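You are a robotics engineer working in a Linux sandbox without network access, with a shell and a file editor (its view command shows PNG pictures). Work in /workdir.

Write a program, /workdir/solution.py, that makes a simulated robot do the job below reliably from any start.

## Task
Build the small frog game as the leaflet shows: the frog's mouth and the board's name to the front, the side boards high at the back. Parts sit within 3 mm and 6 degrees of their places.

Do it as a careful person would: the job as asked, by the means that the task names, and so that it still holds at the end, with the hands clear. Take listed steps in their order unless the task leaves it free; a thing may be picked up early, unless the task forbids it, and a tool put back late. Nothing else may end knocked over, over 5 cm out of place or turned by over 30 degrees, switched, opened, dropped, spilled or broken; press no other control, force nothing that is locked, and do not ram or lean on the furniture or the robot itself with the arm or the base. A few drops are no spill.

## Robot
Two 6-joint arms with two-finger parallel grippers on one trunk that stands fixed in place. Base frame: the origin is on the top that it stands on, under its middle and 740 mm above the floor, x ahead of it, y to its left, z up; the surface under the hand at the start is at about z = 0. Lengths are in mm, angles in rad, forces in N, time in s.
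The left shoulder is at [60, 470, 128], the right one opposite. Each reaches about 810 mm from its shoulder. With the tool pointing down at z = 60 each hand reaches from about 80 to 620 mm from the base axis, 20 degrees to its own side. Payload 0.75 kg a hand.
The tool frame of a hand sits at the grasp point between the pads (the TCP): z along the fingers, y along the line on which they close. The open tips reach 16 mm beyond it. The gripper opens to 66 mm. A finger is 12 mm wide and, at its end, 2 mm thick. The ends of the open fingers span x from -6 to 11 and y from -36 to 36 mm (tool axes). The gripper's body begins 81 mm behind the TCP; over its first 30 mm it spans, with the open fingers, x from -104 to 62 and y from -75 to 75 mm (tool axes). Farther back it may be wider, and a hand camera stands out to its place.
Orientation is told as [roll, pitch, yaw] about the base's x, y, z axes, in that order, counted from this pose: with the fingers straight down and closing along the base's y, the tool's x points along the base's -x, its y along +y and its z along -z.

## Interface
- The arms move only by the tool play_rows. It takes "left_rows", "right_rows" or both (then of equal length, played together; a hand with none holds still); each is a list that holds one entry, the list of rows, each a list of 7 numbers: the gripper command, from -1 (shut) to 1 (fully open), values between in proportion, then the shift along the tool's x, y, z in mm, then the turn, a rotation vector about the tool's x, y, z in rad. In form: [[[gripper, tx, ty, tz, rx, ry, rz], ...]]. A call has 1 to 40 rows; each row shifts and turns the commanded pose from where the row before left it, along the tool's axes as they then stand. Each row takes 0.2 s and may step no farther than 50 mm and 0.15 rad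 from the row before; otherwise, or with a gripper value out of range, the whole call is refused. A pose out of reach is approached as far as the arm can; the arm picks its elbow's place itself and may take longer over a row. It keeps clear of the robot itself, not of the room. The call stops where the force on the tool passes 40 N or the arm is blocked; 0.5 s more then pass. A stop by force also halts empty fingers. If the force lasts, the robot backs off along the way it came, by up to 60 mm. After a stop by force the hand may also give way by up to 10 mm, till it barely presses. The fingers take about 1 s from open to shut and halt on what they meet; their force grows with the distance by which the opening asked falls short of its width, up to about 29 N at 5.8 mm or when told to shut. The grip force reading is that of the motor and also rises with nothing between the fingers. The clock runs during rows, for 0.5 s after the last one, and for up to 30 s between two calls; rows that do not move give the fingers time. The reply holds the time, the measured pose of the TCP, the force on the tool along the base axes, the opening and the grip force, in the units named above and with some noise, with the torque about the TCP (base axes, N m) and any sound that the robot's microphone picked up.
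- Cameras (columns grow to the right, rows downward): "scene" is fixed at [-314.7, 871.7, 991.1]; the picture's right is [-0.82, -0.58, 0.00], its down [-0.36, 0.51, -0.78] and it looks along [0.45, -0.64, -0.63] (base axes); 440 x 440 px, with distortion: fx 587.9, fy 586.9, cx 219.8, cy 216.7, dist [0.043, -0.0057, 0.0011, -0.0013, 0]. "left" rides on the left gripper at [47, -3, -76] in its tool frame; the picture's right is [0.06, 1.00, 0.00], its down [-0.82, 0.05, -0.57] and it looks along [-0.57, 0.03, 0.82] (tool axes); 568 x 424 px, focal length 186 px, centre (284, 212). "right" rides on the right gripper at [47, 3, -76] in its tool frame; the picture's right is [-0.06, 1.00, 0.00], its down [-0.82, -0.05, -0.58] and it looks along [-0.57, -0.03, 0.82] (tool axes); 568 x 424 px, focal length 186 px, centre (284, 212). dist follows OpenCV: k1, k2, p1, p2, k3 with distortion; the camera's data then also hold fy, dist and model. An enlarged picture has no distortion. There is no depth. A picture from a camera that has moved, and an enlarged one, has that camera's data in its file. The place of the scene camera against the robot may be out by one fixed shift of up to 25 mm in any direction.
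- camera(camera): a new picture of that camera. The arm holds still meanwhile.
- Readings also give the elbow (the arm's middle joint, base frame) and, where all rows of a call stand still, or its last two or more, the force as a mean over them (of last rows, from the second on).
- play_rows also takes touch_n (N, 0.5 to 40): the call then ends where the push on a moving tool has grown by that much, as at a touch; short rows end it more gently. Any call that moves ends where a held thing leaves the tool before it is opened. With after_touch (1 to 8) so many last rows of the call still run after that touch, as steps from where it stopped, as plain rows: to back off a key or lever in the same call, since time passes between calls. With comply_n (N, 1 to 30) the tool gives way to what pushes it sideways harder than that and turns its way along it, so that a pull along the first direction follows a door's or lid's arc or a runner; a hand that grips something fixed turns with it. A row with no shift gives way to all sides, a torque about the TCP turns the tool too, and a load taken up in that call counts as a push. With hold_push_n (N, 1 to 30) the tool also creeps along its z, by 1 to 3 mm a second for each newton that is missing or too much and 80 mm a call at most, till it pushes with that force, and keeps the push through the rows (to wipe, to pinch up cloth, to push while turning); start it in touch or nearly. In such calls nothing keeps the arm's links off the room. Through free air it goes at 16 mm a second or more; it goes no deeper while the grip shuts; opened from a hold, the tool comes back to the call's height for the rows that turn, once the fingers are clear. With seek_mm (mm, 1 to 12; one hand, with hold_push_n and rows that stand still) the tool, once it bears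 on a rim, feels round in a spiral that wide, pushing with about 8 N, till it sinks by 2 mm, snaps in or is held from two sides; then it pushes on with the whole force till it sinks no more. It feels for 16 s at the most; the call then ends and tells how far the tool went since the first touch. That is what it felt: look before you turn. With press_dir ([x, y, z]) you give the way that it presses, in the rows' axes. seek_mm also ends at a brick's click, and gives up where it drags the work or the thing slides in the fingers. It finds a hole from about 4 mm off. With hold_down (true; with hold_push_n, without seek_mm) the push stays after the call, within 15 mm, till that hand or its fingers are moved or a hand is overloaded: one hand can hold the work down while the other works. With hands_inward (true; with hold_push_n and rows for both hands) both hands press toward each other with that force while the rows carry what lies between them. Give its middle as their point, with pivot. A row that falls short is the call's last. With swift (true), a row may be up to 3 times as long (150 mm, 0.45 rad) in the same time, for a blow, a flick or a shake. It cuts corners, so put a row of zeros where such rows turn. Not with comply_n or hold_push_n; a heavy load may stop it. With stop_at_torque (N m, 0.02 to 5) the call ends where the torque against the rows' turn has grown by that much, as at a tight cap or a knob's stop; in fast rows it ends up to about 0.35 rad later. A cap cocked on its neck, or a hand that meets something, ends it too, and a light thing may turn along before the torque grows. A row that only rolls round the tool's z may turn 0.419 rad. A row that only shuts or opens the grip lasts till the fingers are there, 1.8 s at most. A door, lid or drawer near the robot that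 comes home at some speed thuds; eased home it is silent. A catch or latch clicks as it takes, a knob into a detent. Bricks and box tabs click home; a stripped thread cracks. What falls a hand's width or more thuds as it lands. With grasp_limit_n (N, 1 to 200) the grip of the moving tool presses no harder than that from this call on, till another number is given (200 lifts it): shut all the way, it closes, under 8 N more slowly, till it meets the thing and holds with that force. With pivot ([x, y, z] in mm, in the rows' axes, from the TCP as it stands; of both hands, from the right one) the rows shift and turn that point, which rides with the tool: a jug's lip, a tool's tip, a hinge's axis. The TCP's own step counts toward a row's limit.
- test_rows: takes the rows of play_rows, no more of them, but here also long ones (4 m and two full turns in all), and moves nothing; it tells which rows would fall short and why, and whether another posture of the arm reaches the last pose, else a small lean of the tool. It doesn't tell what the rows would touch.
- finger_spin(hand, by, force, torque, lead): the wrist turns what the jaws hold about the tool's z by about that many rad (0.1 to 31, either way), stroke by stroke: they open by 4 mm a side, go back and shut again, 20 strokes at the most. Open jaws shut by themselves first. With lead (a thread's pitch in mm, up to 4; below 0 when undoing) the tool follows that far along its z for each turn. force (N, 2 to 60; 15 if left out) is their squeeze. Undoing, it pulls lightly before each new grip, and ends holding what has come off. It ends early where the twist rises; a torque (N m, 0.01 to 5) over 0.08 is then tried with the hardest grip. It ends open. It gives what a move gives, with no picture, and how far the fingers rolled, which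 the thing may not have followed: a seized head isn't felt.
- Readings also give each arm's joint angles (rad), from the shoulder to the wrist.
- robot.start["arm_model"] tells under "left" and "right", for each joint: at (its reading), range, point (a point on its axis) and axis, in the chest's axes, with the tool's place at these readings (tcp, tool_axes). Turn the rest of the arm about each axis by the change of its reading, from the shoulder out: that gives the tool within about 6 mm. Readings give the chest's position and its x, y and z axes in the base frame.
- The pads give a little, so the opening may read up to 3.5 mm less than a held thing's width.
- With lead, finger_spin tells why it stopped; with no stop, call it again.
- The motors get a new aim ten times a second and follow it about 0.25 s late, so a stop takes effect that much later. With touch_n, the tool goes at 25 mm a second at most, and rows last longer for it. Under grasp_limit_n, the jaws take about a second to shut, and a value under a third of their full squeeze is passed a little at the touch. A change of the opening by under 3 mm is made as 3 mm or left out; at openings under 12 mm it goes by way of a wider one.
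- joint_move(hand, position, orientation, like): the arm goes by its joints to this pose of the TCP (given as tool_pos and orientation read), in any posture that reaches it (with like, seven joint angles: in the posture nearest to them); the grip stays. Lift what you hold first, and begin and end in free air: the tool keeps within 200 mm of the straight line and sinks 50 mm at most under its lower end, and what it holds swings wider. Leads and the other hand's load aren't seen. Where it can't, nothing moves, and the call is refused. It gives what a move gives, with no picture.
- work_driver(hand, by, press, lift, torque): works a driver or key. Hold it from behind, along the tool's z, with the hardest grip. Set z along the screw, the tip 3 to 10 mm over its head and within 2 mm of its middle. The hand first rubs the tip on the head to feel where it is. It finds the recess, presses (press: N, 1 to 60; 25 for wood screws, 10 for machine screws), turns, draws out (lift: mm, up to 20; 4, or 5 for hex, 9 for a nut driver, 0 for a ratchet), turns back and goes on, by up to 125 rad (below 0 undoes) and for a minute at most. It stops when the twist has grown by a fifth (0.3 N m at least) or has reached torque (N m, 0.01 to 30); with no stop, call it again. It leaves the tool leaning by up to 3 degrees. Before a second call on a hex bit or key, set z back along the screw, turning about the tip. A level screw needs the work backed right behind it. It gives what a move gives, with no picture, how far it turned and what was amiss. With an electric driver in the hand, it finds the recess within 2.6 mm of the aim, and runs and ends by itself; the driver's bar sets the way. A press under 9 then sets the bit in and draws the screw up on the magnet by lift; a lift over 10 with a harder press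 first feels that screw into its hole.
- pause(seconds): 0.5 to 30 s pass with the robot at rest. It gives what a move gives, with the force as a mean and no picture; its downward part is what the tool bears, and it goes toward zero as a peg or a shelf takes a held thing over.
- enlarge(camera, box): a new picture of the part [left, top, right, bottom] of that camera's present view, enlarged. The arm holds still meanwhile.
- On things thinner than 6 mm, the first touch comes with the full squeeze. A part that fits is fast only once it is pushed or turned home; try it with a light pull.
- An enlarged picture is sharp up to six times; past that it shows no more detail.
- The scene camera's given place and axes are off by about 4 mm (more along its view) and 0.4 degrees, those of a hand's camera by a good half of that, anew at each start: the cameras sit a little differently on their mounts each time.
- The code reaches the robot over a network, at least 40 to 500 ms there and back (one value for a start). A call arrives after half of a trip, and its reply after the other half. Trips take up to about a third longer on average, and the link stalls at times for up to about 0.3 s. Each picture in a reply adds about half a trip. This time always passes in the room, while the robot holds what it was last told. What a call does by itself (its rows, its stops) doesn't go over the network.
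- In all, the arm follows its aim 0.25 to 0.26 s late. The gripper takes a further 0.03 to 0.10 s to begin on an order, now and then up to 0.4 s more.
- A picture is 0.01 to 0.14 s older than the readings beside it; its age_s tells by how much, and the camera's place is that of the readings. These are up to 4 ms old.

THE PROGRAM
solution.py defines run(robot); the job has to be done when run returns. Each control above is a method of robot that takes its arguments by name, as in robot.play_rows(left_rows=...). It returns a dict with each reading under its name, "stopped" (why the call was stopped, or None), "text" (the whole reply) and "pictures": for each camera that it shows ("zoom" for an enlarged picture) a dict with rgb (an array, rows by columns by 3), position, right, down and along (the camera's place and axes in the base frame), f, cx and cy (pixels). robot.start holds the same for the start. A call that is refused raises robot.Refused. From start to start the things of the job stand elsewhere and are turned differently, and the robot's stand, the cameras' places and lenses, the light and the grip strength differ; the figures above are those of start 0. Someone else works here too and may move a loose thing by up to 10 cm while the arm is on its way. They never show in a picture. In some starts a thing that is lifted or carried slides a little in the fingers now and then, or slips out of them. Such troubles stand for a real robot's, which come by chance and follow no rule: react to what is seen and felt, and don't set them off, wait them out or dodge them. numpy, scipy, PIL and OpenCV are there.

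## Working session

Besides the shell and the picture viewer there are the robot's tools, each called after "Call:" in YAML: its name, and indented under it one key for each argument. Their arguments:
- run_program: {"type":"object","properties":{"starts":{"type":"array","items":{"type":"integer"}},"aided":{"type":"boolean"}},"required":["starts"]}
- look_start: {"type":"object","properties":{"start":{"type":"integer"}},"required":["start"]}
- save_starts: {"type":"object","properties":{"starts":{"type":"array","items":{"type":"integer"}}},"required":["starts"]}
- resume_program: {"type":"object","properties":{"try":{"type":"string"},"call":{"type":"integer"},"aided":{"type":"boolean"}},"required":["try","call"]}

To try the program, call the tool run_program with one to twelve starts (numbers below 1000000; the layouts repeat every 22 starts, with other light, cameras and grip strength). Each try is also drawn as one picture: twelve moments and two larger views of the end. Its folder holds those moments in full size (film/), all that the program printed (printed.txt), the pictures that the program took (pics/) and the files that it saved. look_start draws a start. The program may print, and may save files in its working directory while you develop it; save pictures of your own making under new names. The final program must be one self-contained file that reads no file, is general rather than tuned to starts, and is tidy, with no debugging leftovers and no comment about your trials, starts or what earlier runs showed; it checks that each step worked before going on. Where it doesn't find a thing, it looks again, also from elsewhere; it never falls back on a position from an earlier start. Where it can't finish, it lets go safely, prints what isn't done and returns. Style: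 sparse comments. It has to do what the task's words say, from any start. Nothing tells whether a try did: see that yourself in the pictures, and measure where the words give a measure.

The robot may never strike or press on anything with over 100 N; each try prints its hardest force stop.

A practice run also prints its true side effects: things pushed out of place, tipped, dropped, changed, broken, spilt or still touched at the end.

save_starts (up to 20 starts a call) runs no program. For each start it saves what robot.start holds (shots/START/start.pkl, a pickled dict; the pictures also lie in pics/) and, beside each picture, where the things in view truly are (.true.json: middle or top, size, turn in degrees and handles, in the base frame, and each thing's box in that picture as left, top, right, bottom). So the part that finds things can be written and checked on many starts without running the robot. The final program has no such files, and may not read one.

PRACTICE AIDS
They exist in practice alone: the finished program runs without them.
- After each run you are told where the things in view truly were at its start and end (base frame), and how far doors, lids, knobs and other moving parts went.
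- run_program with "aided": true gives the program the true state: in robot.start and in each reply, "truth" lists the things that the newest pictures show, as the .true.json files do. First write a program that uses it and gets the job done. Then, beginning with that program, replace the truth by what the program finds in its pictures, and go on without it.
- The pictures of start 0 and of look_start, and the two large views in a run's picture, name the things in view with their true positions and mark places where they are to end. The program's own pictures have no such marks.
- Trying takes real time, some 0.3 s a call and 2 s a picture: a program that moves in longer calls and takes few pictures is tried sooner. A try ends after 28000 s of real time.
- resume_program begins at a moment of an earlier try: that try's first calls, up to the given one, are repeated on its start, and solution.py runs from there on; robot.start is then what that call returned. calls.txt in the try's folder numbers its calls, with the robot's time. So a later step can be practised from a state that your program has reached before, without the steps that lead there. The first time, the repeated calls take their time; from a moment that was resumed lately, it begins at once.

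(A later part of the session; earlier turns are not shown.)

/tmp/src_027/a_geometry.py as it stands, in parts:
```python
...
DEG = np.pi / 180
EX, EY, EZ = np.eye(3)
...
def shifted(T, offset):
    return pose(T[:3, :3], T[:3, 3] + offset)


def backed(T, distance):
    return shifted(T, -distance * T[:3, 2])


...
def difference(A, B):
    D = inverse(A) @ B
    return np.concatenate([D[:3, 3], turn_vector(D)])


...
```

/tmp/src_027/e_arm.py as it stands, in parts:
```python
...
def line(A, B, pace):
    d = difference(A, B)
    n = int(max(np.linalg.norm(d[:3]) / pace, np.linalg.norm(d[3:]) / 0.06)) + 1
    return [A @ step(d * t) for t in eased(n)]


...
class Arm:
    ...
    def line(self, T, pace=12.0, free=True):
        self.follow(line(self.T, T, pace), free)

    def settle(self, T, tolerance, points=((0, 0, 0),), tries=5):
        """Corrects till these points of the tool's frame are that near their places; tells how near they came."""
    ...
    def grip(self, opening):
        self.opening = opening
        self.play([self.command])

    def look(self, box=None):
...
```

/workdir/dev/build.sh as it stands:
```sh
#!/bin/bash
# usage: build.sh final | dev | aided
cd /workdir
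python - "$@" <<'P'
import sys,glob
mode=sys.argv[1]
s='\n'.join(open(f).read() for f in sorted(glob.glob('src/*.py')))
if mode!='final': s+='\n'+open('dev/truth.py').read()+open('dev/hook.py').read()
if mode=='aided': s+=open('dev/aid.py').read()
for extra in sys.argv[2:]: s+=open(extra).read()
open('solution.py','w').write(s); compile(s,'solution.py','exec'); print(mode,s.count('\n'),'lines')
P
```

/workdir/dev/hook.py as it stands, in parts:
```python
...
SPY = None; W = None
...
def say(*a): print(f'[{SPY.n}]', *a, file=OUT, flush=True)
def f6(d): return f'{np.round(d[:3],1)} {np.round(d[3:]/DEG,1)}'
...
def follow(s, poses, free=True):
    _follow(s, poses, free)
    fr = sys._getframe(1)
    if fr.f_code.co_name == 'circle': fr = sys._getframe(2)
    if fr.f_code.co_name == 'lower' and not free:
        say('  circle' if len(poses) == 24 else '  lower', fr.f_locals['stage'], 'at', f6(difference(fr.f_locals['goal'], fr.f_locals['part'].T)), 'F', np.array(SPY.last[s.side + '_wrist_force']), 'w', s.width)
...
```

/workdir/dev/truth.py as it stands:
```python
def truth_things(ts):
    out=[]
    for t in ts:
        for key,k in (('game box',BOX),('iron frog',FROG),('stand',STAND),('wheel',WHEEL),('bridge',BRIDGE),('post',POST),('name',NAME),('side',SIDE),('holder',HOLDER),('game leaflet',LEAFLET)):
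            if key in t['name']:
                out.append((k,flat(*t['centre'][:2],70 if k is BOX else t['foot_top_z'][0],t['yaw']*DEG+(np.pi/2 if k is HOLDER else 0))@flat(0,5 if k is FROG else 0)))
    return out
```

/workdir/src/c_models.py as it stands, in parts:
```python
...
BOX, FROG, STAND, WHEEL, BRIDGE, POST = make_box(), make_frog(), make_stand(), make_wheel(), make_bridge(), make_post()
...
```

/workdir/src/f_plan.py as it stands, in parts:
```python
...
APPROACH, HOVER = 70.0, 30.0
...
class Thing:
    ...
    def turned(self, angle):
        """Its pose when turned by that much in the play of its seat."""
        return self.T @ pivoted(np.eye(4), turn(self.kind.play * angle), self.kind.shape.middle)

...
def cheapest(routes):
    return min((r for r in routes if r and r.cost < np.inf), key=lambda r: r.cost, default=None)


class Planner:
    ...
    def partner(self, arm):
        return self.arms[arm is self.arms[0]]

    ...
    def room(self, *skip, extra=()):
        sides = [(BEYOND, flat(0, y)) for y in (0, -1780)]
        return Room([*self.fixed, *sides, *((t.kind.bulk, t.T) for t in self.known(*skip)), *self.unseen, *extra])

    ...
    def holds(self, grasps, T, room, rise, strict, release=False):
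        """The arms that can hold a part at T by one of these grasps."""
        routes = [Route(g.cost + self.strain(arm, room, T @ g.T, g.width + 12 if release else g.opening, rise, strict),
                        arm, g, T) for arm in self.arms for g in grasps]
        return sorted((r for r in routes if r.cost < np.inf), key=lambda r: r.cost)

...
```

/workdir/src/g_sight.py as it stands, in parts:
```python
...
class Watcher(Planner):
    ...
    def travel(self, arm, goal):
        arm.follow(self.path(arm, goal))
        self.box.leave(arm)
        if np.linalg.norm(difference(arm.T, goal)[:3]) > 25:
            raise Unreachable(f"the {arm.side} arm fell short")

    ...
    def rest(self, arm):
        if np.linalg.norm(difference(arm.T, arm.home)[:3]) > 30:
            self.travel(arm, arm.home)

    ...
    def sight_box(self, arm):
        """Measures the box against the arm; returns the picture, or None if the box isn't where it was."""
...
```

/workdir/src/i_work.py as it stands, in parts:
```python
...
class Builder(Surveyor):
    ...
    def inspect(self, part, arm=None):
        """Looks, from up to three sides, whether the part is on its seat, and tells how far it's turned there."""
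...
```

```bash
cd /workdir; cat src/i_work.py; cat dev/hook.py dev/x_board.py dev/x_sq.py dev/resume.py
```

```text
# -------------------------------------------------------------------- work

PATIENCE = 20


def holding(arm, width):
    return 0.35 * width < arm.width < width + 4


class Builder(Surveyor):
    """Takes the parts to their seats."""

    def __init__(self, robot):
        super().__init__(robot)
        self.surveyed, self.box_lost, self.aim = False, False, None
        self.inspected, self.squared = [], []

    def close_on(self, arm, T):
        """Shuts the fingers at the tool pose T; returns by how much the hand is off it."""
        if not arm.reaches(T):
            raise Trouble("that grasp is too near the robot")
        before = backed(T, 45)
        arm.line(before)
        arm.settle(before, 2, tries=3)
        arm.follow(line(before, T, 6))
        if arm.settle(T, 1.5, tries=4) > 3.5:
            raise Trouble("the hand doesn't get round the part")
        off = difference(arm.T, T)
        arm.grip(0)
        return off

    def take(self, arm, part, grasp):
        off = self.close_on(arm, part.T @ grasp.T) * (1, 0, 1, 0, 1, 0)
        if not holding(arm, grasp.width):
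            self.let_go(arm, grasp.opening)
            raise Trouble(f"the {part.kind.name} was missed")
        part.carrier, part.local, part.grasp = arm, step(off) @ inverse(grasp.T), grasp

    def let_go(self, arm, opening, relax=True):
        if relax:
            arm.relax()
        arm.grip(min(opening, FULL_OPEN))
        arm.friction.unsettle(0.005)
        arm.line(backed(arm.T, APPROACH), 8)

    def pick(self, part, route):
        arm, grasp, planned = route.arm, route.grasp, part.T
        self.aim = arm, planned @ grasp.T
        self.rest(self.partner(arm))
        arm.opening = grasp.opening
        self.travel(arm, backed(planned @ grasp.T, APPROACH))
        if part.carrier is self.box:
            self.sight_box(arm)
        if not self.sight_standing(arm, part):
            self.lose(part)
            raise Trouble(f"the {part.kind.name} isn't where it was")
        room = self.room(part)
        if not near(part.T, planned, 25, 0.3) or self.strain(arm, room, part.T @ grasp.T, grasp.opening, 30, False) == np.inf:
            raise Trouble(f"the {part.kind.name} has moved")
        self.take(arm, part, grasp)
        arm.friction.unsettle(0.008)
        rise = next((h for h in (80, 55) if self.strain(arm, room, arm.T, part.width, h, False) < np.inf), 30)
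        arm.line(shifted(arm.T, rise * (part.T[:3, 2] if part.kind in BOARDS else EZ)), 8)

    def hand_over(self, board, route):
        giver, taker, grasp = route.arm, route.taker.arm, route.taker.grasp
        self.aim = giver, route.goal @ inverse(board.local)
        self.rest(taker)
        self.travel(*self.aim)
        self.face(taker, board)
        if not self.sight_held(taker, board):
            raise Trouble("the board isn't seen in the hand")
        T = board.T @ grasp.T
        if (self.strain(taker, self.room(board), T, grasp.opening, 0, False) == np.inf
                or min(self.clearance(taker, Room(giver.bodies()), backed(T, d), 30) for d in (0, APPROACH)) < 12):
            raise Trouble("the board has shifted in the hand")
        self.aim = taker, T
        taker.opening = grasp.opening
        self.travel(taker, backed(T, APPROACH))
        self.take(taker, board, grasp)
        self.let_go(giver, grasp.opening)
        self.rest(giver)

    def set_down(self, arm, part, goal):
        """Lowers the part onto a plain surface; tells whether it got there, give or take a slide in the fingers."""
        for height in (10, 3, -4):
            arm.line(shifted(goal, height * EZ) @ inverse(part.local), 4, free=False)
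            if (part.T - goal)[2, 3] > height + 7:
                break
        return (part.T - goal)[2, 3] < 25

    def lower(self, arm, part, goal, watcher=None):
        """Lowers the part onto its seat, circling lightly where it catches; tells whether it went all the way."""
        centre, lever, depth = np.zeros(2), 4 * max(part.kind.ends[1, 0], 60), part.kind.depth

        def tool(height, x=0.0, y=0.0, yaw=0.0):
            return goal @ flat(centre[0] + x, centre[1] + y, height, yaw) @ inverse(part.local)

        def circle(top, bottom, radius):
            angles = np.arange(1, 25) * np.pi / 4
            arm.follow([tool(z, r * np.cos(a), r * np.sin(a), r * np.sin(0.6 * a) / lever) for z, a, r in
                        zip(np.linspace(top, bottom, 24), angles, radius * np.sin(angles / 6))], free=False)

        arm.follow(line(arm.T, tool(depth + 3), 4))
        arm.settle(tool(depth + 3), 1, apply(part.local, part.kind.ends), tries=2)
        last, rounds = depth + 3, [(3, 0), (4, 1.5), (5, 3), (6, 4), (7, 4), (5, 4.5), (8, 4.5)]
        for stage in [*np.arange(depth - 7, 1, -12), -4]:
            if watcher and last > depth:
                # A board that catches turns in the fingers instead of stopping them, so it circles all the way in.
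                circle(depth + 1, depth - 4, 3)
                circle(depth - 4, depth - 10, 4)
            else:
                arm.follow(line(tool(last), tool(stage), 3), free=False)
            while (off := difference(goal, part.T))[2] > max(stage, 0) + (2.5 if last > depth else 4):
                if not rounds:
                    return False
                centre -= 0.6 * np.clip(off[:2], -3, 3)
                radius, push = rounds.pop(0)
                height = max(stage, off[2] - 8) - push
                circle(height, height, radius)
            if watcher and stage == depth - 19 and self.tipped(watcher, part):
                return False
            last = stage
        return True

    def place(self, part, route):
        arm, kind, seating = route.arm, part.kind, route.seat is not None
        depth = kind.depth * seating
        seat = inverse(self.box.T) @ route.goal
        on_box = route.goal[2, 3] > BOX_TOP - 1

        def hover(height):
            return shifted(self.box.T @ seat, height * EZ) @ inverse(part.local)

        self.aim = arm, hover(0)
        watcher = self.partner(arm) if kind in BOARDS else arm
        self.rest(self.partner(arm))
        self.travel(arm, hover(depth + HOVER))
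        self.box.nudge_box()
        if watcher is not arm:
            self.face(watcher, part)
        watched = watcher is not arm and self.sight_box(watcher)
        for looks in range(4):
            if on_box and not self.sight_box(arm) and not watched:
                self.box_lost = True
                raise Trouble("the box isn't where it was")
            if not self.sight_held(watcher, part) and seating:
                raise Trouble(f"the {kind.name} isn't seen in the hand")
            if looks and near(arm.T, hover(depth + 10), 9, 0.05):
                break
            if not near(arm.T, hover(depth + 10), 70, 0.15) or self.strain(
                    arm, self.room(part), hover(0), part.width + 12, depth + 10, False) == np.inf:
                self.aim = None
                raise Trouble(f"the {kind.name} has shifted in the hand")
            arm.settle(hover(depth + 10), 2, tries=2)
        if not arm.reaches(hover(0)):
            raise Trouble("that place is too near the robot")
        try:
            goal = self.box.T @ seat
            down = self.lower(arm, part, goal, None if watcher is arm else watcher) if seating else self.set_down(arm, part, goal)
        except Stopped:
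            down = False
        if not down:
            rise = route.goal[2, 3] + depth + 10 - apply(part.T, kind.bulk.corners)[:, 2].min()
            arm.follow(line(arm.T, shifted(arm.T, rise * EZ), 5), free=False)
            raise Trouble(f"the {kind.name} won't go in")
        part.put(self.box.T @ seat, self.box if on_box else None)
        part.seat = route.seat
        self.let_go(arm, part.width + 12)
        if seating:
            self.trim(part, 3, watcher)
        elif lean_of(route.goal) > 0.05:
            self.lose(part)

    def trim(self, part, tries, arm=None):
        """Checks a seated part and turns it straight, till it is or that many tries have gone on it."""
        while abs(angle := self.inspect(part, arm)) > 5 * DEG and self.squared.count(part) < tries:
            self.squared.append(part)
            arm = self.square(part, angle)

    def inspect(self, part, arm=None):
        """Looks, from up to three sides, whether the part is on its seat, and tells how far it's turned there."""
        kind, middle, fits = part.kind, pose(p=part.kind.shape.middle), []
        for slant in (None, 0.4, -0.4)[arm is None:]:
            arm = arm if slant is None else self.close_look(kind, part.T, slant, part)
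            if arm and self.sight_box(arm):
                rounds = [[part.turned(a) for a in ((0, 0.15, -0.15) if kind.play.any() else (0,))],
                          [shifted(part.T, z * EZ) for z in np.arange(4, kind.depth + 4, 6)]]
                fits.append(self.sight([arm], part, [(r, GROOVED if kind in BOARDS else SEATED) for r in rounds], 12))
                off = difference(part.T @ middle, fits[-1].T @ middle)
                seen = fits[-1].share > (0.35 if kind in BOARDS else 0.5)
                if seen and near(step(off * (1, 1, 1, *(1 - kind.play))), np.eye(4), 6, 6 * DEG):
                    return off[3:] @ kind.play
        if len(fits) < 2:
            return 0.0
        fit = max(fits, key=lambda f: f.merit)
        if fit.share > 0.55:
            part.put(fit.T, self.box)
            part.seat = None
        else:
            self.lose(part)
        raise Trouble(f"the {kind.name} doesn't sit right")

    def square(self, part, angle):
        """Turns a part straight on its seat; an axle is left against the side of its slot, where it can't roll."""
        kind = part.kind
        route = cheapest(self.holds(kind.twists, part.turned(angle), self.room(part), 0, False, True))
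        if route is None:
            raise Trouble(f"no way to turn the {kind.name} straight")
        arm, grasp = route.arm, route.grasp
        self.aim = arm, route.goal @ grasp.T
        self.rest(self.partner(arm))
        arm.opening = grasp.width + 12
        self.travel(arm, backed(route.goal @ grasp.T, APPROACH))
        if self.sight_box(arm):
            self.close_on(arm, part.turned(angle) @ grasp.T)
            side = np.sign(angle) * np.cross(part.T[:3, :3] @ kind.play, EZ)
            rolls = np.linalg.norm(side) > 0.5
            straight = shifted(part.turned(2.5 * DEG * np.sign(angle) * rolls), 3 * side)
            arm.line(straight @ inverse(part.turned(angle)) @ arm.T, 2, free=False)
            self.let_go(arm, grasp.width + 12, relax=not rolls)
        return arm

    def free_seats(self):
        steps = [(kind, [s for s in seats if not any(t.seat is s for t in self.things)]) for kind, seats in STEPS]
        return [(kind, seats) for kind, seats in steps if seats]

    def advance(self):
        """Does the next thing that is due; tells whether the job is done."""
        due, unchecked = self.free_seats(), [t for t in self.things if t.seat is not None and t not in self.inspected]
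        if not self.surveyed:
            self.survey()
            self.surveyed = True
        elif self.box_lost:
            self.find_box()
            self.box_lost = False
        elif self.lost is not None:
            self.scan()
        elif due:
            kind, seats = due[0]
            parts = [t for t in self.loose() if t.kind is kind]
            if not parts:
                self.lost = self.box.T[:3, 3]
                return False
            self.unseen = [item for item in self.unseen if item[0] is not LOW_THINGS]
            route, part = self.next_move(kind, seats) or (None, parts[0])
            if route is None:
                if not any(map(self.load, self.arms)):
                    self.lose(part)
                raise Trouble(f"no way to bring the {kind.name} to its seat")
            if part.carrier not in self.arms:
                self.pick(part, route)
            (self.hand_over if route.taker else self.place)(part, route)
        else:
            for part in sorted(unchecked, key=lambda t: t.kind is WHEEL):
                self.trim(part, 6)
                self.inspected.append(part)
            for arm in self.arms:
                self.rest(arm)
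            return True
        return False

    def recover(self):
        """Notes what has left a hand, and draws an empty hand back from what it's close to."""
        for arm in self.arms:
            part = self.load(arm)
            arm.relax()
            if part and not holding(arm, part.width):
                print(f"the {part.kind.name} has slipped out of the hand")
                self.lose(part)
            if not self.load(arm):
                arm.grip(FULL_OPEN if part else max(arm.opening, min(arm.width + 12, FULL_OPEN)))
                if self.clearance(arm, self.room(), arm.T, arm.width) < 12 and arm.slack(backed(arm.T, 55)) > 0:
                    arm.line(backed(arm.T, 55), 8)

    def put_down(self, arm):
        part = self.load(arm)
        if part:
            room = self.room(part)
            T = next(T for poses in self.stops(part, room) for T in poses
                     if self.strain(arm, room, T @ inverse(part.local), part.width + 12, HOVER, False) < np.inf)
            self.travel(arm, shifted(T @ inverse(part.local), HOVER * EZ))
            self.set_down(arm, part, T)
            part.put(T)
            self.let_go(arm, part.width + 12)
        self.rest(arm)

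    def attempt(self, action, *arguments):
        self.aim = None
        try:
            return action(*arguments)
        except (Trouble, StopIteration, self.arms[0].robot.Refused) as trouble:
            print(trouble)
            self.failures += [self.aim] if self.aim else []
            if action != self.recover:
                self.attempt(self.recover)
            return False

    def build(self):
        most, tries = 0, 0
        while tries < PATIENCE and self.vain_scans < 4:
            if self.attempt(self.advance):
                print("the frog game is built")
                return
            seated = sum(t.seat is not None for t in self.things)
            most, tries = max(most, seated), 0 if seated > most else tries + 1
        for arm in self.arms:
            self.attempt(self.put_down, arm)
        print("not in place:", ", ".join(f"{len(seats)} x {kind.name}" for kind, seats in self.free_seats()) or "unchecked")


def run(robot):
    Builder(robot).build()

# ---- development hook
import pickle, time, traceback, sys
np.set_printoptions(precision=1, suppress=True, linewidth=200)
LOG = []
class Spy:
    def __init__(s, robot): s.robot, s.start, s.Refused, s.n, s.truth, s.last, s.pics = robot, robot.start, robot.Refused, 0, robot.start.get('truth'), robot.start, 0
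    def __getattr__(s, name):
        f = getattr(s.robot, name)
        def call(**k):
            r = f(**k); s.n += 1; s.pics += name in ('camera', 'enlarge')
            if r.get('truth') and name in ('camera', 'enlarge'): s.truth = r['truth']
            if name == 'play_rows': s.last = r
            if r.get('stopped'): say('STOP', r['stopped'], r.get('left_tool_pos'), r.get('right_tool_pos'), r.get('left_grip_width'), r.get('right_grip_width'))
            return r
        return call
SPY = None; W = None
OUT = open('log.txt', 'w')
def say(*a): print(f'[{SPY.n}]', *a, file=OUT, flush=True)
def f6(d): return f'{np.round(d[:3],1)} {np.round(d[3:]/DEG,1)}'
def true_near(kind, T):
    if not SPY.truth: return None
    c = [U @ flat(0, 0, 0, 2*np.pi*k/kind.turns) for K, U in truth_things(SPY.truth) if K is kind for k in range(kind.turns)]
    return min(c, key=lambda U: np.linalg.norm(difference(T, U) * [1,1,1,30,30,30]), default=None)
NAMES = {id(k.shape): k for k in (BOX, FROG, STAND, WHEEL, BRIDGE, POST, NAME, SIDE, HOLDER, LEAFLET)}
_search = search
def search(views, shape, guesses, doubt, others, reach, **k):
    fit = _search(views, shape, guesses, doubt, others, reach, **k); kind = NAMES[id(shape)]
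    caller = sys._getframe(1).f_code.co_name
    if caller == 'sight': caller = sys._getframe(2).f_code.co_name
    if caller == 'identify' or kind is LEAFLET: return fit
    U = true_near(kind, fit.T) if fit.share > .3 else None
    say(f'  #{len(LOG)} {caller} {kind.name} share {fit.share:.2f} n {fit.count} moved', f6(difference(guesses[0], fit.T)), '' if U is None else '| vs truth ' + f6(difference(U, fit.T)))
    LOG.append(dict(tag=caller, kind=kind.name, views=[pack(v, o) for v, o in zip(views, others)], fit=fit.T, share=fit.share, guesses=guesses, doubt=doubt, reach=reach, kw=k, truth=SPY.truth, call=SPY.n))
    return fit
def pack(v, others):
    if not hasattr(v, 'png'): v.png = cv2.imencode('.png', v.rgb)[1]
    return dict(png=v.png, f=v.f, centre=v.centre, T=v.T, others=[(s.solids, T, m) for s, T, m in others])
def wrap(cls, name, after=None, before=None):
    f = getattr(cls, name)
    def g(s, *a, **k):
        if before: before(s, *a, **k)
        r = f(s, *a, **k)
        if after: after(s, r, *a, **k)
        return r
    setattr(cls, name, g)
def tilt(T): return round(np.arccos(-T[2, 2]) / DEG)
wrap(Planner, 'next_move', lambda s, r, *a: r and say('PLAN', r[1].kind.name, r[0].arm.side, 'from', r[1].T[:3, 3], 'to', r[0].goal[:3, 3], 'tilt', tilt(r[1].T @ r[0].grasp.T), 'cost %.1f' % r[0].cost, 'handover' if r[0].taker else 'stop lean %.0f' % (lean_of(r[0].goal) / DEG) if r[0].seat is None else '', 't %.0f' % SPY.last['time']))
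wrap(Watcher, 'travel', lambda s, r, arm, goal: say(' travel', arm.side, goal[:3, 3], 'off', f6(difference(goal, arm.T))))
wrap(Calibration, 'update', lambda s, r, *a: r or say('  box sighting REJECTED'))
wrap(Arm, 'grip', lambda s, r, o: say(' grip', s.side, o, '->', s.width))
wrap(Arm, 'settle', lambda s, r, T, tol, *a, **k: say('  settle %.1f/%.1f' % (r, tol)))
_follow = Arm.follow
def follow(s, poses, free=True):
    _follow(s, poses, free)
    fr = sys._getframe(1)
    if fr.f_code.co_name == 'circle': fr = sys._getframe(2)
    if fr.f_code.co_name == 'lower' and not free:
        say('  circle' if len(poses) == 24 else '  lower', fr.f_locals['stage'], 'at', f6(difference(fr.f_locals['goal'], fr.f_locals['part'].T)), 'F', np.array(SPY.last[s.side + '_wrist_force']), 'w', s.width)
Arm.follow = follow
wrap(Builder, 'lower', lambda s, r, *a: r or say('  BLOCKED'))
STATES = {}
SEATS = [s for _, ss in STEPS for s in ss]
def dump_state(W):
    who = lambda c: None if c is None else 'box' if c is W.box else W.arms.index(c)
    st = {k: v for k, v in W.arms[0].robot.start.items() if k not in ('pictures', 'text', 'truth')}
    st['pictures'] = {c: {k: v for k, v in p.items() if k != 'rgb'} for c, p in W.arms[0].robot.start['pictures'].items()}
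    return pickle.dumps(dict(start=st, place=W.box.place, cov=W.box.cov, extra={k: v for k, v in vars(W).items() if k not in ('arms', 'box', 'things', 'views', 'survey', 'unseen', 'fixed', 'robot', 'body', 'failures', 'hints', 'aim', 'inspected', 'squared')},
        arms=[dict(error=a.error, fs=a.friction.state, fc=a.friction.cov, opening=a.opening, read=a.read, width=a.width, command=a.command) for a in W.arms],
        things=[(t.kind.name, t.local, who(t.carrier), next((i for i, s in enumerate(SEATS) if s is t.seat), None), t.grasp and vars(t.grasp)) for t in W.things]))
def load_state(robot, blob):
    global SPY, W
    d = pickle.loads(blob); SPY = Spy(robot); SPY.start = d['start']
    for p in SPY.start['pictures'].values(): p['rgb'] = np.zeros((424, 568, 3), np.uint8)
    SPY.last = {**d['start'], **robot.start}
    W = Builder(SPY); W.box.place, W.box.cov = d['place'], d['cov']; vars(W).update(d['extra']); W.things = []
    for a, s in zip(W.arms, d['arms']):
        a.friction.state, a.friction.cov = s.pop('fs'), s.pop('fc'); vars(a).update(s)
    for name, local, who, seat, width in d['things']:
        t = Thing(next(k for k in NAMES.values() if k.name == name)); t.local = local; t.grasp = Grasp(**width) if isinstance(width, dict) else Grasp(None, width, width + 12) if width else None
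        t.carrier = None if who is None else W.box if who == 'box' else W.arms[who]; t.seat = None if seat is None else SEATS[seat]; W.things.append(t)
def remember(*a, **k): STATES[SPY.n] = dump_state(W)
wrap(Planner, 'next_move', before=remember)
wrap(Builder, 'place', before=remember)
wrap(Builder, 'recover', before=lambda s: (say('TROUBLE', sys.exc_info()[1], 't %.0f' % SPY.last['time']), remember()))
wrap(Surveyor, 'scan', before=lambda s: (say('SCAN', s.lost, [t.kind.name for t in s.missing()]), remember()))
def log_tile(s, arm, view):
    LOG.append(dict(tag='tile', kind=None, views=[pack(view, s.blockers(None, arm))], share=0, truth=SPY.truth, call=SPY.n, side=arm.side, box=s.box.T, known=[(t.kind.name, t.T) for t in s.known()]))
    say(f'  #{len(LOG)-1} tile', arm.side, view.T[:3, 3], [(t['name'], t['centre'], t['yaw'], t['tilt']) for t in SPY.truth or [] if t['tilt'] > 3])
wrap(Surveyor, 'discover', before=log_tile)
def log_admit(s, r, view, others, kind, fit):
    U = true_near(kind, fit.T)
    if r or fit.share > .5 and fit.count > 40: say('   ', 'ADMIT' if r else 'lead', kind.name, 'share %.2f n %d fill %.2f' % (fit.share, fit.count, view.fill(kind, fit.T, others)), fit.T[:3, 3], '' if U is None else '| vs truth ' + f6(difference(U, fit.T)))
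wrap(Surveyor, 'admit', log_admit)
wrap(Surveyor, 'find_leaflet', lambda s, r, *a: say('LEAFLET', [t.T[:3, 3] if true_near(LEAFLET, t.T) is None else f6(difference(true_near(LEAFLET, t.T), t.T)) for t in s.known() if t.kind is LEAFLET]))
wrap(Builder, 'square', before=lambda s, p, a: (say('SQUARE', p.kind.name), remember()))
wrap(Builder, 'inspect', lambda s, r, p, *a: say(' inspected', p.kind.name, 'turned %.1f' % (r / DEG), [(t['centre'], t['yaw'], t['tilt']) for t in SPY.truth or [] if t['name'].endswith(p.kind.name) and np.linalg.norm(t['centre'][:2] - p.T[:2, 3]) < 30]))
RESUME = None
def main(W): W.build()
def run(robot):
    global SPY, W
    t0 = time.time()
    if RESUME: load_state(robot, RESUME[1]); SPY.n = RESUME[0]
    else: SPY = Spy(robot); W = Builder(SPY)
    try: main(W)
    except Exception: print(traceback.format_exc()[-400:]); say(traceback.format_exc())
    finally:
        say('END', [(t['name'], t['centre'], t['yaw'], t['tilt']) for t in SPY.truth or []])
        pickle.dump(LOG, open('log.pkl', 'wb')); pickle.dump(STATES, open('states.pkl', 'wb')); print('calls', SPY.n, 'pics', SPY.pics, 'real %.0f cpu %.0f' % (time.time() - t0, time.process_time()))
        for a in W.arms: say(a.side, np.round(a.error * 1e3, 0), np.round(a.friction.state.T * 1e3, 1))

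def main(W):
    kind, seats = W.free_seats()[0]
    route, part = W.next_move(kind, seats); arm = route.arm; watcher = W.partner(arm)
    seat = route.seat; seatT = inverse(W.box.T) @ route.goal
    def hover(h): return shifted(W.box.T @ seatT, h * EZ) @ inverse(part.local)
    W.rest(watcher); W.travel(arm, hover(100)); W.face(watcher, part); W.sight_box(watcher)
    for bias in ((0, 0, 0), (0, 2, 0), (0, -2, 0), (0, 0, 0.02), (0, 0, -0.02), (2.5, 0, 0), (0, 3, 0), (0, -3, 0), (0, 0, 0)):
        for k in range(2):
            W.sight_box(arm); W.sight_held(watcher, part); arm.settle(hover(80), 2, tries=2)
        say('TRIAL', bias, 'hand tilt', tilt(arm.T))
        try: ok = W.lower(arm, part, W.box.T @ seatT @ flat(bias[0], bias[1], 0, bias[2]), watcher)
        except Stopped: ok = None
        say('RESULT', bias, ok, [(t['centre'], t['yaw']) for t in SPY.truth if t['name'] == 'frog game box'])
        rise = 70 + 80 - apply(part.T, kind.bulk.corners)[:, 2].min()
        arm.follow(line(arm.T, shifted(arm.T, rise * EZ), 5), free=False)

def main(W):
    w = next(t for t in W.things if t.kind is WHEEL); w.seat = STEPS[2][1][0]; w.put(W.box.T @ w.seat, W.box)
    W.inspected = [t for t in W.things if t.kind in (FROG, STAND, BRIDGE)]
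    W.build()
import sys,pickle,glob,zlib,base64
S=pickle.load(open(sorted(glob.glob(f'/workdir/runs/{sys.argv[1]}*/states.pkl'),key=len)[0],'rb'))
if len(sys.argv)<3: print(sorted(S)); sys.exit()
n=int(sys.argv[2])
open('/workdir/dev/_state.py','w').write(f"\nimport zlib,base64\nRESUME=({n},zlib.decompress(base64.b64decode({base64.b64encode(zlib.compress(S[n]))!r})))\n")
```

```bash
cd /workdir; python dev/resume.py 027_start0 441 && dev/build.sh dev dev/_state.py dev/x_board.py
```

```text
dev 2051 lines
```

Call:
resume_program:
  try: "027_start0"
  call: 441
  aided: true

```text
start 0: the program ran to its end; ended at 1168 s after 191 calls; force stops 0; side effects: fg side0 is still touched; picture: runs/031_start0/film.png
truly, at the start (base frame, mm): frog game box middle [247.0, 73.0, 44.0], turned -83.0 degrees; grooved corner post middle [391.0, -274.0, 35.0], turned 93.0 degrees; grooved corner post middle [294.0, -349.0, 35.0], turned -101.0 degrees; grooved corner post middle [347.0, -326.0, 35.0], turned 46.0 degrees; grooved corner post middle [49.0, -306.0, 35.0], turned -89.0 degrees; green name board middle [311.0, 398.0, 60.0], turned 20.0 degrees; red side board middle [328.0, 353.0, 40.0], turned 20.0 degrees; red side board middle [344.0, 308.0, 40.0], turned 20.0 degrees; green iron frog middle [303.0, -185.0, 30.0], turned -58.0 degrees; black mill stand middle [467.0, -374.0, 22.0], turned 150.0 degrees; brass paddle wheel middle [477.0, -235.0, 15.0], turned -145.0 degrees; black iron bridge middle [170.0, -218.0, 19.0], turned 119.0 degrees; black iron bridge middle [165.0, -360.0, 19.0], turned 20.0 degrees; frog game leaflet middle [591.0, 104.0, 133.0], turned -85.0 degrees; wooden board holder middle [328.0, 353.0,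 10.0], turned -70.0 degrees
truly, at the end (base frame, mm): frog game box middle [247.0, 73.0, 44.0], turned -83.0 degrees; grooved corner post middle [380.0, -55.0, 105.0], turned 12.0 degrees; grooved corner post middle [146.0, -83.0, 105.0], turned -83.0 degrees; grooved corner post middle [347.0, 230.0, 105.0], turned -83.0 degrees; grooved corner post middle [113.0, 202.0, 105.0], turned -173.0 degrees; green name board middle [362.0, 88.0, 124.0], turned -83.0 degrees; red side board middle [314.0, -58.0, 186.0], turned 90.0 degrees; red side board middle [344.0, 306.0, 40.0], turned 20.0 degrees; green iron frog middle [254.0, 75.0, 100.0], turned -83.0 degrees; black mill stand middle [183.0, 66.0, 92.0], turned 97.0 degrees; brass paddle wheel middle [183.0, 67.0, 103.0], turned -83.0 degrees; black iron bridge middle [176.0, 158.0, 89.0], turned 97.0 degrees; black iron bridge middle [197.0, -24.0, 89.0], turned -84.0 degrees; frog game leaflet middle [591.0, 104.0, 133.0], turned -85.0 degrees
calls 632 pics 73 real 258 cpu 24
```

```bash
cd /workdir; grep -E "TRIAL|RESULT|BLOCKED|circle|STOP|lower" runs/031_start0/log.txt | cut -c1-170
```

```text
[452] TRIAL (0, 0, 0) hand tilt 15
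[455]   circle 63 at [-1.4 -0.2 65.7] [0.2 0.5 0. ] F [ 0.5  0.2 -0.3] w 4.9
[456]   circle 63 at [ 0.1 -0.4 60.6] [-0.1  0.   0.1] F [2.9 3.  2. ] w 4.9
[457]   lower 51 at [ 0.3  0.4 51.4] [-0.  -0.1 -0.1] F [2.2 4.1 0.8] w 4.9
[460]   lower 39 at [ 1.1 -1.  39.2] [-0.  -0.1  0.1] F [2.8 3.8 1. ] w 4.9
[461]   lower 27 at [ 0.8 -1.2 27.9] [ 0.1  0.2 -0.1] F [1.9 3.4 1.7] w 4.9
[462]   lower 15 at [ 0.1 -1.1 16.1] [ 0.2  0.3 -0.1] F [3.5 3.5 1.5] w 4.9
[463]   lower 3 at [ 1.3 -0.5  3.9] [0.2 0.  0. ] F [3.2 3.8 0.7] w 4.9
[464]   lower -4 at [ 0.9 -0.5 -2.4] [ 0.1  0.  -0.1] F [2.2 2.4 1.4] w 4.9
[464] RESULT (0, 0, 0) True [([247.0, 73.0, 44.0], -83.0)]
[472] TRIAL (0, 2, 0) hand tilt 15
[474]   circle 63 at [-0.1 -0.7 67.1] [-0.1  0.1 -0.2] F [ 1.9  1.6 -0.2] w 4.9
[475]   circle 63 at [ 1.  -0.1 59.9] [0.1 0.  0.1] F [2.2 2.2 0.2] w 4.9
[476]   lower 51 at [ 1.7 -1.1 49.8] [0.1 0.1 0. ] F [3.5 4.3 2.8] w 4.9
[479]   lower 39 at [ 1.8 -1.1 39. ] [0.  0.1 0.2] F [2.3 4.9 1.7] w 4.9
[480]   lower 27 at [ 1.5 -1.1 27.3] [ 0.   0.2 -0.1] F [3.2 4.3 2. ] w 4.9
[481]   lower 15 at [ 1.6 -0.9 15. ] [ 0.1 -0.1  0.1] F [2.5 2.7 0.6] w 4.9
[482]   lower 3 at [ 2.3 -1.9  3.8] [-0.  -0.2 -0.2] F [2.8 2.9 1.4] w 4.9
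[483]   lower -4 at [ 1.8 -1.6 -3.8] [-0.  -0.1 -0.2] F [2.4 3.2 0.7] w 4.9
[483] RESULT (0, 2, 0) True [([247.0, 73.0, 44.0], -83.0)]
[492] TRIAL (0, -2, 0) hand tilt 15
[496]   circle 63 at [-0.9  0.9 65.4] [ 0.2  0.1 -0.3] F [1.7 1.6 0.1] w 4.9
[497]   circle 63 at [-1.  -0.8 60. ] [-0.1  0.2 -0.1] F [2.8 1.7 1.6] w 4.9
[498]   lower 51 at [ 0.1 -0.1 51.2] [ 0.  -0.2 -0.2] F [3.1 4.  1.6] w 4.9
[501]   lower 39 at [-0.1 -0.4 38.5] [-0.  -0.1 -0. ] F [2.  4.3 1.7] w 4.9
[502]   lower 27 at [-0.3 -0.6 26.7] [ 0.1 -0.1  0.1] F [3.  3.3 1.5] w 4.9
[503]   lower 15 at [-0.  -0.9 14.1] [-0.   0.1  0.1] F [4.  2.9 2.2] w 4.9
[504]   lower 3 at [1.6 0.6 2.1] [-0.1 -0.3  0.3] F [2.3 3.7 1.5] w 4.9
[505]   lower -4 at [ 0.4 -2.6 -4. ] [-0.2 -0.3 -0.4] F [2.4 3.8 0.4] w 4.9
[505] RESULT (0, -2, 0) True [([247.0, 73.0, 44.0], -83.0)]
[513] TRIAL (0, 0, 0.02) hand tilt 15
[517]   circle 63 at [-1.  -0.1 67.9] [ 0.1 -0.1 -0.2] F [ 1.   0.6 -0.5] w 4.9
[518]   circle 63 at [-0.5 -0.2 62.2] [-0.1 -0.2 -0.2] F [ 1.9  1.1 -0.2] w 4.9
[519]   lower 51 at [ 0.6 -0.8 52.9] [-0.1 -0.2 -0.1] F [2.7 4.  2.3] w 4.9
[522]   lower 39 at [ 0.6 -1.1 39.5] [ 0.1 -0.4  0.1] F [2.8 4.1 1.2] w 4.9
[523]   lower 27 at [ 0.3 -1.2 28.3] [-0.  -0.3 -0.1] F [4.2 2.9 2.6] w 4.9
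[524]   lower 15 at [ 0.9 -1.5 16.9] [-0.  -0.2  0.2] F [4.1 4.3 2.4] w 4.9
[525]   lower 3 at [ 1.  -1.7  5.7] [-0.2 -0.3 -0. ] F [2.8 4.3 0.9] w 4.9
[526]   lower -4 at [ 0.4 -1.2 -1.9] [-0.1 -0.2 -0.1] F [2.8 3.8 0.9] w 4.9
[526] RESULT (0, 0, 0.02) True [([247.0, 73.0, 44.0], -83.0)]
[534] TRIAL (0, 0, -0.02) hand tilt 16
[538]   circle 63 at [ 0.4 -1.8 63.7] [ 0.1  0.1 -0.1] F [2.4 4.3 3.1] w 4.9
[539]   circle 63 at [ 0.1 -0.7 57.9] [-0.2  0.3  0.1] F [4.  3.5 1.8] w 4.9
[540]   lower 51 at [ 1.6 -1.7 50.2] [-0. -0.  0.] F [2.4 3.8 1.8] w 4.9
[543]   lower 39 at [ 1.6 -1.7 37.7] [-0.   0.1  0.1] F [2.9 4.5 1. ] w 4.9
[544]   lower 27 at [ 1.3 -1.6 25.9] [ 0.1  0.1 -0.1] F [2.2 3.4 2.4] w 4.9
[545]   lower 15 at [ 1.5 -1.9 13.6] [-0.1  0.   0.1] F [2.9 4.  0.5] w 4.9
[546]   lower 3 at [ 1.5 -2.1  2. ] [-0.1  0.  -0.2] F [3.1 4.5 1.7] w 4.9
[547]   lower -4 at [ 1.7 -2.3 -3.4] [-0.2 -0.1  0.1] F [1.7 3.5 0.6] w 4.9
[547] RESULT (0, 0, -0.02) True [([247.0, 73.0, 44.0], -83.0)]
[557] TRIAL (2.5, 0, 0) hand tilt 15
[560]   circle 63 at [-0.6 -1.8 62.8] [ 0.   0.4 -0.3] F [2.6 2.9 1.6] w 4.9
[561]   circle 63 at [-0.6 -1.5 56.8] [ 0.3  0.3 -0.1] F [2.1 2.9 1.3] w 4.9
[562]   lower 51 at [ 0.3 -1.8 49.2] [0.1 0.1 0. ] F [3.1 3.2 2.2] w 4.9
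[565]   lower 39 at [ 0.1 -1.6 37.1] [0.1 0.1 0.1] F [3.4 4.  0.7] w 4.9
[566]   lower 27 at [ 0.7 -1.9 25.4] [-0.   0.2 -0.3] F [2.5 4.  1.2] w 4.9
[567]   lower 15 at [ 1.7 -1.5 13.2] [-0.  -0.1 -0.1] F [2.  4.5 0.7] w 4.9
[568]   lower 3 at [ 0.9 -0.8  1.6] [-0.1 -0.1  0.2] F [3.3 2.9 1. ] w 4.9
[569]   lower -4 at [ 1.2 -1.5 -4.7] [-0.1 -0.1  0. ] F [1.8 3.4 1.6] w 4.9
[569] RESULT (2.5, 0, 0) True [([247.0, 73.0, 44.0], -83.0)]
[579] TRIAL (0, 3, 0) hand tilt 15
[581]   circle 63 at [-0.2 -0.2 65.4] [-0.   0.2 -0.2] F [3.2 4.7 2.7] w 4.9
[582]   circle 63 at [ 1.   0.5 59.6] [-0.1  0.1  0.1] F [3.8 3.  2.4] w 4.9
[583]   lower 51 at [ 0.6  1.2 51. ] [0.1 0.2 0.3] F [3.6 4.9 2.3] w 4.9
[586]   lower 39 at [ 1.3  1.  40.6] [-0.   0.   0.2] F [2.7 3.5 1.3] w 4.9
[587]   lower 27 at [ 0.2  0.8 27.4] [0.1 0.1 0.5] F [3.2 3.1 2.3] w 4.9
[588]   lower 15 at [ 0.2 -0.3 16. ] [-0.   0.2 -0.1] F [1.8 4.3 1.1] w 4.9
[589]   lower 3 at [0.9 0.5 3.2] [ 0.  -0.1  0.1] F [ 2.7  4.6 -0.2] w 4.9
[590]   lower -4 at [ 0.7 -0.1 -2.6] [-0.1 -0.1  0.3] F [2.5 2.8 1. ] w 4.9
[590] RESULT (0, 3, 0) True [([247.0, 73.0, 44.0], -83.0)]
[599] TRIAL (0, -3, 0) hand tilt 15
[602]   circle 63 at [-0.4 -1.  62.5] [ 0.4  0.5 -0.1] F [3.3 3.7 2. ] w 4.9
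[603]   circle 63 at [ 1.7 -0.4 54.4] [ 0.5  0.6 -0. ] F [3.6 3.6 2.6] w 4.9
[604]   lower 51 at [ 1.6 -0.6 47.2] [0.3 0.5 0.1] F [3.8 4.  1.6] w 4.9
[607]   lower 39 at [ 1.3 -0.5 35.7] [0.3 0.4 0.2] F [2.8 3.8 1.3] w 4.9
[608]   lower 27 at [ 1.5 -1.1 23.8] [0.3 0.4 0. ] F [3.4 3.1 1.5] w 4.9
[609]   lower 15 at [ 1.8 -0.3 10.8] [0.4 0.2 0.1] F [2.  4.  0.5] w 4.9
[610]   lower 3 at [ 1.2 -0.1 -0.7] [0.3 0.3 0.1] F [2.2 3.1 1.1] w 4.9
[611]   lower -4 at [ 1.5 -0.4 -5.2] [0.2 0.2 0.2] F [1.7 2.7 0.5] w 4.9
[611] RESULT (0, -3, 0) True [([247.0, 73.0, 44.0], -83.0)]
[620] TRIAL (0, 0, 0) hand tilt 15
[622]   circle 63 at [ 0.4  0.1 66.1] [-0.1  0.2 -0.4] F [1.1 2.6 0.2] w 4.9
[623]   circle 63 at [-0.6  0.1 62. ] [-0.  -0.  -0.2] F [3.  3.9 2.4] w 4.9
[624]   lower 51 at [ 0.4 -1.1 52. ] [-0.1  0.  -0.3] F [3.6 4.1 2. ] w 4.9
[627]   lower 39 at [ 0.6 -0.8 39.3] [-0.2  0.   0.1] F [3.  3.8 1.9] w 4.9
[628]   lower 27 at [ 0.4 -0.8 27.5] [-0.1  0.  -0.2] F [2.6 4.  1.2] w 4.9
[629]   lower 15 at [ 1.  -1.4 15.7] [-0.2 -0.  -0.1] F [2.9 3.  1.3] w 4.9
[630]   lower 3 at [0.4 0.6 2.7] [ 0.2  0.1 -0.1] F [3.9 4.  1. ] w 4.9
[631]   lower -4 at [ 0.6  0.2 -3.3] [ 0.2  0.1 -0.1] F [3.1 4.7 0.8] w 4.9
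[631] RESULT (0, 0, 0) True [([247.0, 73.0, 44.0], -83.0)]
```

```bash
cd /workdir; for r in runs/027_start* runs/030*; do echo "== $r"; grep -E "SQUARE paddle|inspected paddle" $r/log.txt | cut -c1-120; grep END $r/log.txt | grep -oE "^\[[0-9]+\]|'brass paddle wheel[^)]*\)"; done
```

```text
== runs/027_start0
[188]  inspected paddle wheel turned 0.3 [([183.0, 67.0, 103.0], -83.0, 1)]
[614]
'brass paddle wheel', [183.0, 67.0, 103.0], -83.0, 1)
== runs/027_start1
[119]  inspected paddle wheel turned -4.1 [([259.0, 8.0, 103.0], 91.0, 1)]
[484]  inspected paddle wheel turned 3.3 [([259.0, 8.0, 103.0], 91.0, 4)]
[485]
'brass paddle wheel', [259.0, 8.0, 103.0], 91.0, 4)
== runs/027_start14
[328]  inspected paddle wheel turned -9.2 [([382.0, 55.0, 103.0], -92.0, 9)]
[328] SQUARE paddle wheel
[340]  inspected paddle wheel turned -5.0 [([381.0, 57.0, 103.0], -92.0, 4)]
[747]  inspected paddle wheel turned -7.8 [([381.0, 57.0, 103.0], -92.0, 7)]
[747] SQUARE paddle wheel
[759]  inspected paddle wheel turned -8.7 [([381.0, 58.0, 103.0], -93.0, 9)]
[759] SQUARE paddle wheel
[771]  inspected paddle wheel turned -8.6 [([381.0, 58.0, 103.0], -93.0, 9)]
[771] SQUARE paddle wheel
[783]  inspected paddle wheel turned -9.5 [([382.0, 58.0, 103.0], -92.0, 9)]
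[783] SQUARE paddle wheel
[795]  inspected paddle wheel turned -7.7 [([381.0, 59.0, 103.0], -93.0, 7)]
[795] SQUARE paddle wheel
[808]  inspected paddle wheel turned -8.5 [([381.0, 59.0, 103.0], -92.0, 5)]
[809]
'brass paddle wheel', [381.0, 59.0, 103.0], -92.0, 5)
== runs/027_start15
[150]  inspected paddle wheel turned -8.7 [([281.0, -31.0, 103.0], -93.0, 9)]
[150] SQUARE paddle wheel
[161]  inspected paddle wheel turned -2.1 [([280.0, -33.0, 103.0], -93.0, 3)]
[436]
'brass paddle wheel', [280.0, -33.0, 103.0], -93.0, 6)
== runs/027_start16
[144]  inspected paddle wheel turned 8.1 [([303.0, 18.0, 103.0], 175.0, 9)]
[144] SQUARE paddle wheel
[157]  inspected paddle wheel turned 8.3 [([301.0, 18.0, 103.0], 175.0, 9)]
[157] SQUARE paddle wheel
[169]  inspected paddle wheel turned 8.1 [([299.0, 19.0, 103.0], 175.0, 9)]
[169] SQUARE paddle wheel
[180]  inspected paddle wheel turned -8.4 [([298.0, 18.0, 103.0], 175.0, 9)]
[498]  inspected paddle wheel turned -9.1 [([298.0, 18.0, 103.0], 175.0, 9)]
[498] SQUARE paddle wheel
[511]  inspected paddle wheel turned 8.1 [([298.0, 17.0, 103.0], 175.0, 9)]
[511] SQUARE paddle wheel
[523]  inspected paddle wheel turned -8.2 [([298.0, 18.0, 103.0], 175.0, 9)]
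[523] SQUARE paddle wheel
[535]  inspected paddle wheel turned -2.5 [([298.0, 17.0, 103.0], 175.0, 2)]
[536]
'brass paddle wheel', [298.0, 17.0, 103.0], 175.0, 2)
== runs/027_start17
[219]  inspected paddle wheel turned 8.9 [([318.0, 93.0, 103.0], 8.0, 9)]
[219] SQUARE paddle wheel
[231]  inspected paddle wheel turned -8.7 [([318.0, 94.0, 103.0], 8.0, 9)]
[231] SQUARE paddle wheel
[242]  inspected paddle wheel turned -9.6 [([318.0, 93.0, 103.0], 8.0, 9)]
[242] SQUARE paddle wheel
[253]  inspected paddle wheel turned -9.5 [([319.0, 92.0, 103.0], 8.0, 9)]
[798]  inspected paddle wheel turned -8.8 [([319.0, 92.0, 103.0], 8.0, 9)]
[798] SQUARE paddle wheel
[809]  inspected paddle wheel turned -9.1 [([320.0, 92.0, 103.0], 8.0, 9)]
[809] SQUARE paddle wheel
[820]  inspected paddle wheel turned -9.5 [([319.0, 92.0, 103.0], 8.0, 9)]
[820] SQUARE paddle wheel
[831]  inspected paddle wheel turned -9.1 [([320.0, 92.0, 103.0], 8.0, 9)]
[832]
'brass paddle wheel', [320.0, 92.0, 103.0], 8.0, 9)
== runs/027_start19
[339]  inspected paddle wheel turned -9.2 [([230.0, -12.0, 103.0], -177.0, 9)]
[339] SQUARE paddle wheel
[351]  inspected paddle wheel turned -8.2 [([229.0, -10.0, 103.0], -177.0, 9)]
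[351] SQUARE paddle wheel
[364]  inspected paddle wheel turned -4.3 [([229.0, -10.0, 103.0], -177.0, 5)]
[762]  inspected paddle wheel turned -6.9 [([229.0, -10.0, 103.0], -177.0, 8)]
[762] SQUARE paddle wheel
[775]  inspected paddle wheel turned -9.6 [([229.0, -10.0, 103.0], -177.0, 9)]
[775] SQUARE paddle wheel
[786]  inspected paddle wheel turned -8.9 [([229.0, -11.0, 103.0], -177.0, 4)]
[786] SQUARE paddle wheel
[798]  inspected paddle wheel turned 3.4 [([228.0, -11.0, 103.0], -177.0, 9)]
[799]
'brass paddle wheel', [228.0, -11.0, 103.0], -177.0, 9)
== runs/027_start2
[161]  inspected paddle wheel turned 9.7 [([283.0, 50.0, 103.0], -91.0, 9)]
[161] SQUARE paddle wheel
[173]  inspected paddle wheel turned 2.2 [([282.0, 51.0, 103.0], -91.0, 3)]
[527]  inspected paddle wheel turned 5.5 [([282.0, 51.0, 103.0], -91.0, 6)]
[527] SQUARE paddle wheel
[538]  inspected paddle wheel turned -8.5 [([282.0, 53.0, 103.0], -91.0, 9)]
[538] SQUARE paddle wheel
[549]  inspected paddle wheel turned -8.4 [([282.0, 52.0, 103.0], -91.0, 9)]
[549] SQUARE paddle wheel
[560]  inspected paddle wheel turned -6.8 [([282.0, 51.0, 103.0], -91.0, 8)]
[560] SQUARE paddle wheel
[571]  inspected paddle wheel turned -8.3 [([282.0, 50.0, 103.0], -91.0, 9)]
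[571] SQUARE paddle wheel
[582]  inspected paddle wheel turned -6.9 [([282.0, 49.0, 103.0], -91.0, 7)]
[583]
'brass paddle wheel', [282.0, 49.0, 103.0], -91.0, 7)
== runs/027_start3
[170]  inspected paddle wheel turned 8.2 [([208.0, 39.0, 103.0], 95.0, 9)]
[170] SQUARE paddle wheel
[183]  inspected paddle wheel turned 9.1 [([207.0, 40.0, 103.0], 95.0, 9)]
[183] SQUARE paddle wheel
[195]  inspected paddle wheel turned -2.2 [([207.0, 40.0, 103.0], 95.0, 3)]
[575]  inspected paddle wheel turned 5.8 [([207.0, 40.0, 103.0], 95.0, 7)]
[575] SQUARE paddle wheel
[587]  inspected paddle wheel turned 5.6 [([207.0, 40.0, 103.0], 95.0, 5)]
[587] SQUARE paddle wheel
[598]  inspected paddle wheel turned 9.2 [([207.0, 40.0, 103.0], 95.0, 9)]
[598] SQUARE paddle wheel
[609]  inspected paddle wheel turned 0.6 [([207.0, 40.0, 103.0], 95.0, 3)]
[610]
'brass paddle wheel', [207.0, 40.0, 103.0], 95.0, 3)
== runs/027_start4
[179]  inspected paddle wheel turned 9.3 [([271.0, 94.0, 103.0], 4.0, 9)]
[179] SQUARE paddle wheel
[194]  inspected paddle wheel turned 8.5 [([270.0, 94.0, 103.0], 4.0, 9)]
[194] SQUARE paddle wheel
[207]  inspected paddle wheel turned 8.5 [([270.0, 95.0, 103.0], 4.0, 9)]
[207] SQUARE paddle wheel
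[220]  inspected paddle wheel turned 9.0 [([270.0, 95.0, 103.0], 4.0, 9)]
[728]
'brass paddle wheel', [270.0, 95.0, 103.0], 4.0, 9)
== runs/027_start5
[150]  inspected paddle wheel turned -9.8 [([237.0, -13.0, 103.0], 89.0, 9)]
[150] SQUARE paddle wheel
[161]  inspected paddle wheel turned -9.8 [([237.0, -12.0, 103.0], 89.0, 9)]
[161] SQUARE paddle wheel
[172]  inspected paddle wheel turned -8.1 [([237.0, -12.0, 103.0], 89.0, 7)]
[172] SQUARE paddle wheel
[183]  inspected paddle wheel turned -9.9 [([237.0, -12.0, 103.0], 89.0, 9)]
[267]
'brass paddle wheel', [237.0, -12.0, 103.0], 89.0, 9)
== runs/027_start8
[199]  inspected paddle wheel turned -8.0 [([292.0, 28.0, 103.0], -92.0, 9)]
[199] SQUARE paddle wheel
[212]  inspected paddle wheel turned 1.6 [([293.0, 26.0, 103.0], -93.0, 7)]
[555]  inspected paddle wheel turned -9.5 [([293.0, 26.0, 103.0], -92.0, 9)]
[555] SQUARE paddle wheel
[567]  inspected paddle wheel turned 1.9 [([293.0, 25.0, 103.0], -93.0, 5)]
[568]
'brass paddle wheel', [293.0, 25.0, 103.0], -93.0, 5)
== runs/030_start4
[707]  inspected paddle wheel turned 8.7 [([270.0, 95.0, 103.0], 4.0, 9)]
[707] SQUARE paddle wheel
[719]  inspected paddle wheel turned 5.9 [([270.0, 95.0, 103.0], 4.0, 7)]
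[719] SQUARE paddle wheel
[732]  inspected paddle wheel turned 6.8 [([270.0, 95.0, 103.0], 4.0, 8)]
[732] SQUARE paddle wheel
[745]  inspected paddle wheel turned -9.1 [([270.0, 94.0, 103.0], 4.0, 9)]
[745] SQUARE paddle wheel
[758]  inspected paddle wheel turned 8.3 [([270.0, 93.0, 103.0], 4.0, 9)]
[758] SQUARE paddle wheel
[769]  inspected paddle wheel turned 0.2 [([270.0, 94.0, 103.0], 4.0, 1)]
[770]
'brass paddle wheel', [270.0, 94.0, 103.0], 4.0, 1)
```

```bash
cd /workdir; python dev/resume.py 027_start17; cat > dev/x_sq.py <<'E'

def push(W, part, sign, lean, reach, mode):
    kind = part.kind
    route = cheapest(W.holds(kind.twists, part.turned(lean * sign), W.room(part), 0, False, True))
    arm, grasp = route.arm, route.grasp
    W.rest(W.partner(arm))
    arm.opening = 42
    W.travel(arm, backed(route.goal @ grasp.T, APPROACH))
    W.sight_box(arm)
    T = part.turned(lean * sign) @ grasp.T
    before = backed(T, 45)
    arm.line(before); arm.settle(before, 2, tries=3); arm.follow(line(before, T, 6)); arm.settle(T, 1.5, tries=4)
    side = sign * np.cross(part.T[:3, :3] @ kind.play, EZ)
    if mode == 'push':
        arm.grip(34)
        arm.line(shifted(T, (2 + reach) * side), 1.5, free=False)
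    elif mode == 'close':
        arm.line(shifted(T, reach * side), 1.5, free=False)
        arm.grip(31)
    d = difference(T, arm.T); w = arm.width
    arm.grip(42 + 2 * reach)
    arm.line(backed(arm.T, APPROACH), 8)
    a = W.inspect(part, arm)
    arm.robot.pause(seconds=4); arm.look()
    say('RESULT', mode, sign, round(lean / DEG, 1), reach, 'hand', f6(d), w, 'seen %.1f' % (a / DEG), [(t['centre'], t['yaw'], t['tilt']) for t in SPY.truth if t['name'] in ('brass paddle wheel', 'frog game box')])

def main(W):
    w = next(t for t in W.things if t.kind is WHEEL)
    for mode, reach in (('push', 4), ('close', 4), ('push', 6)):
        for k in range(8):
            push(W, w, (-1) ** k, 2.5 * DEG, reach, mode)
E
python dev/resume.py 027_start17 809 && dev/build.sh dev dev/_state.py dev/x_sq.py
```

```text
[23, 117, 121, 129, 145, 152, 171, 179, 192, 201, 219, 231, 242, 253, 262, 275, 284, 301, 405, 409, 478, 486, 505, 514, 528, 537, 552, 561, 578, 587, 605, 612, 629, 653, 681, 692, 722, 732, 798, 809, 820]
dev 2066 lines
```

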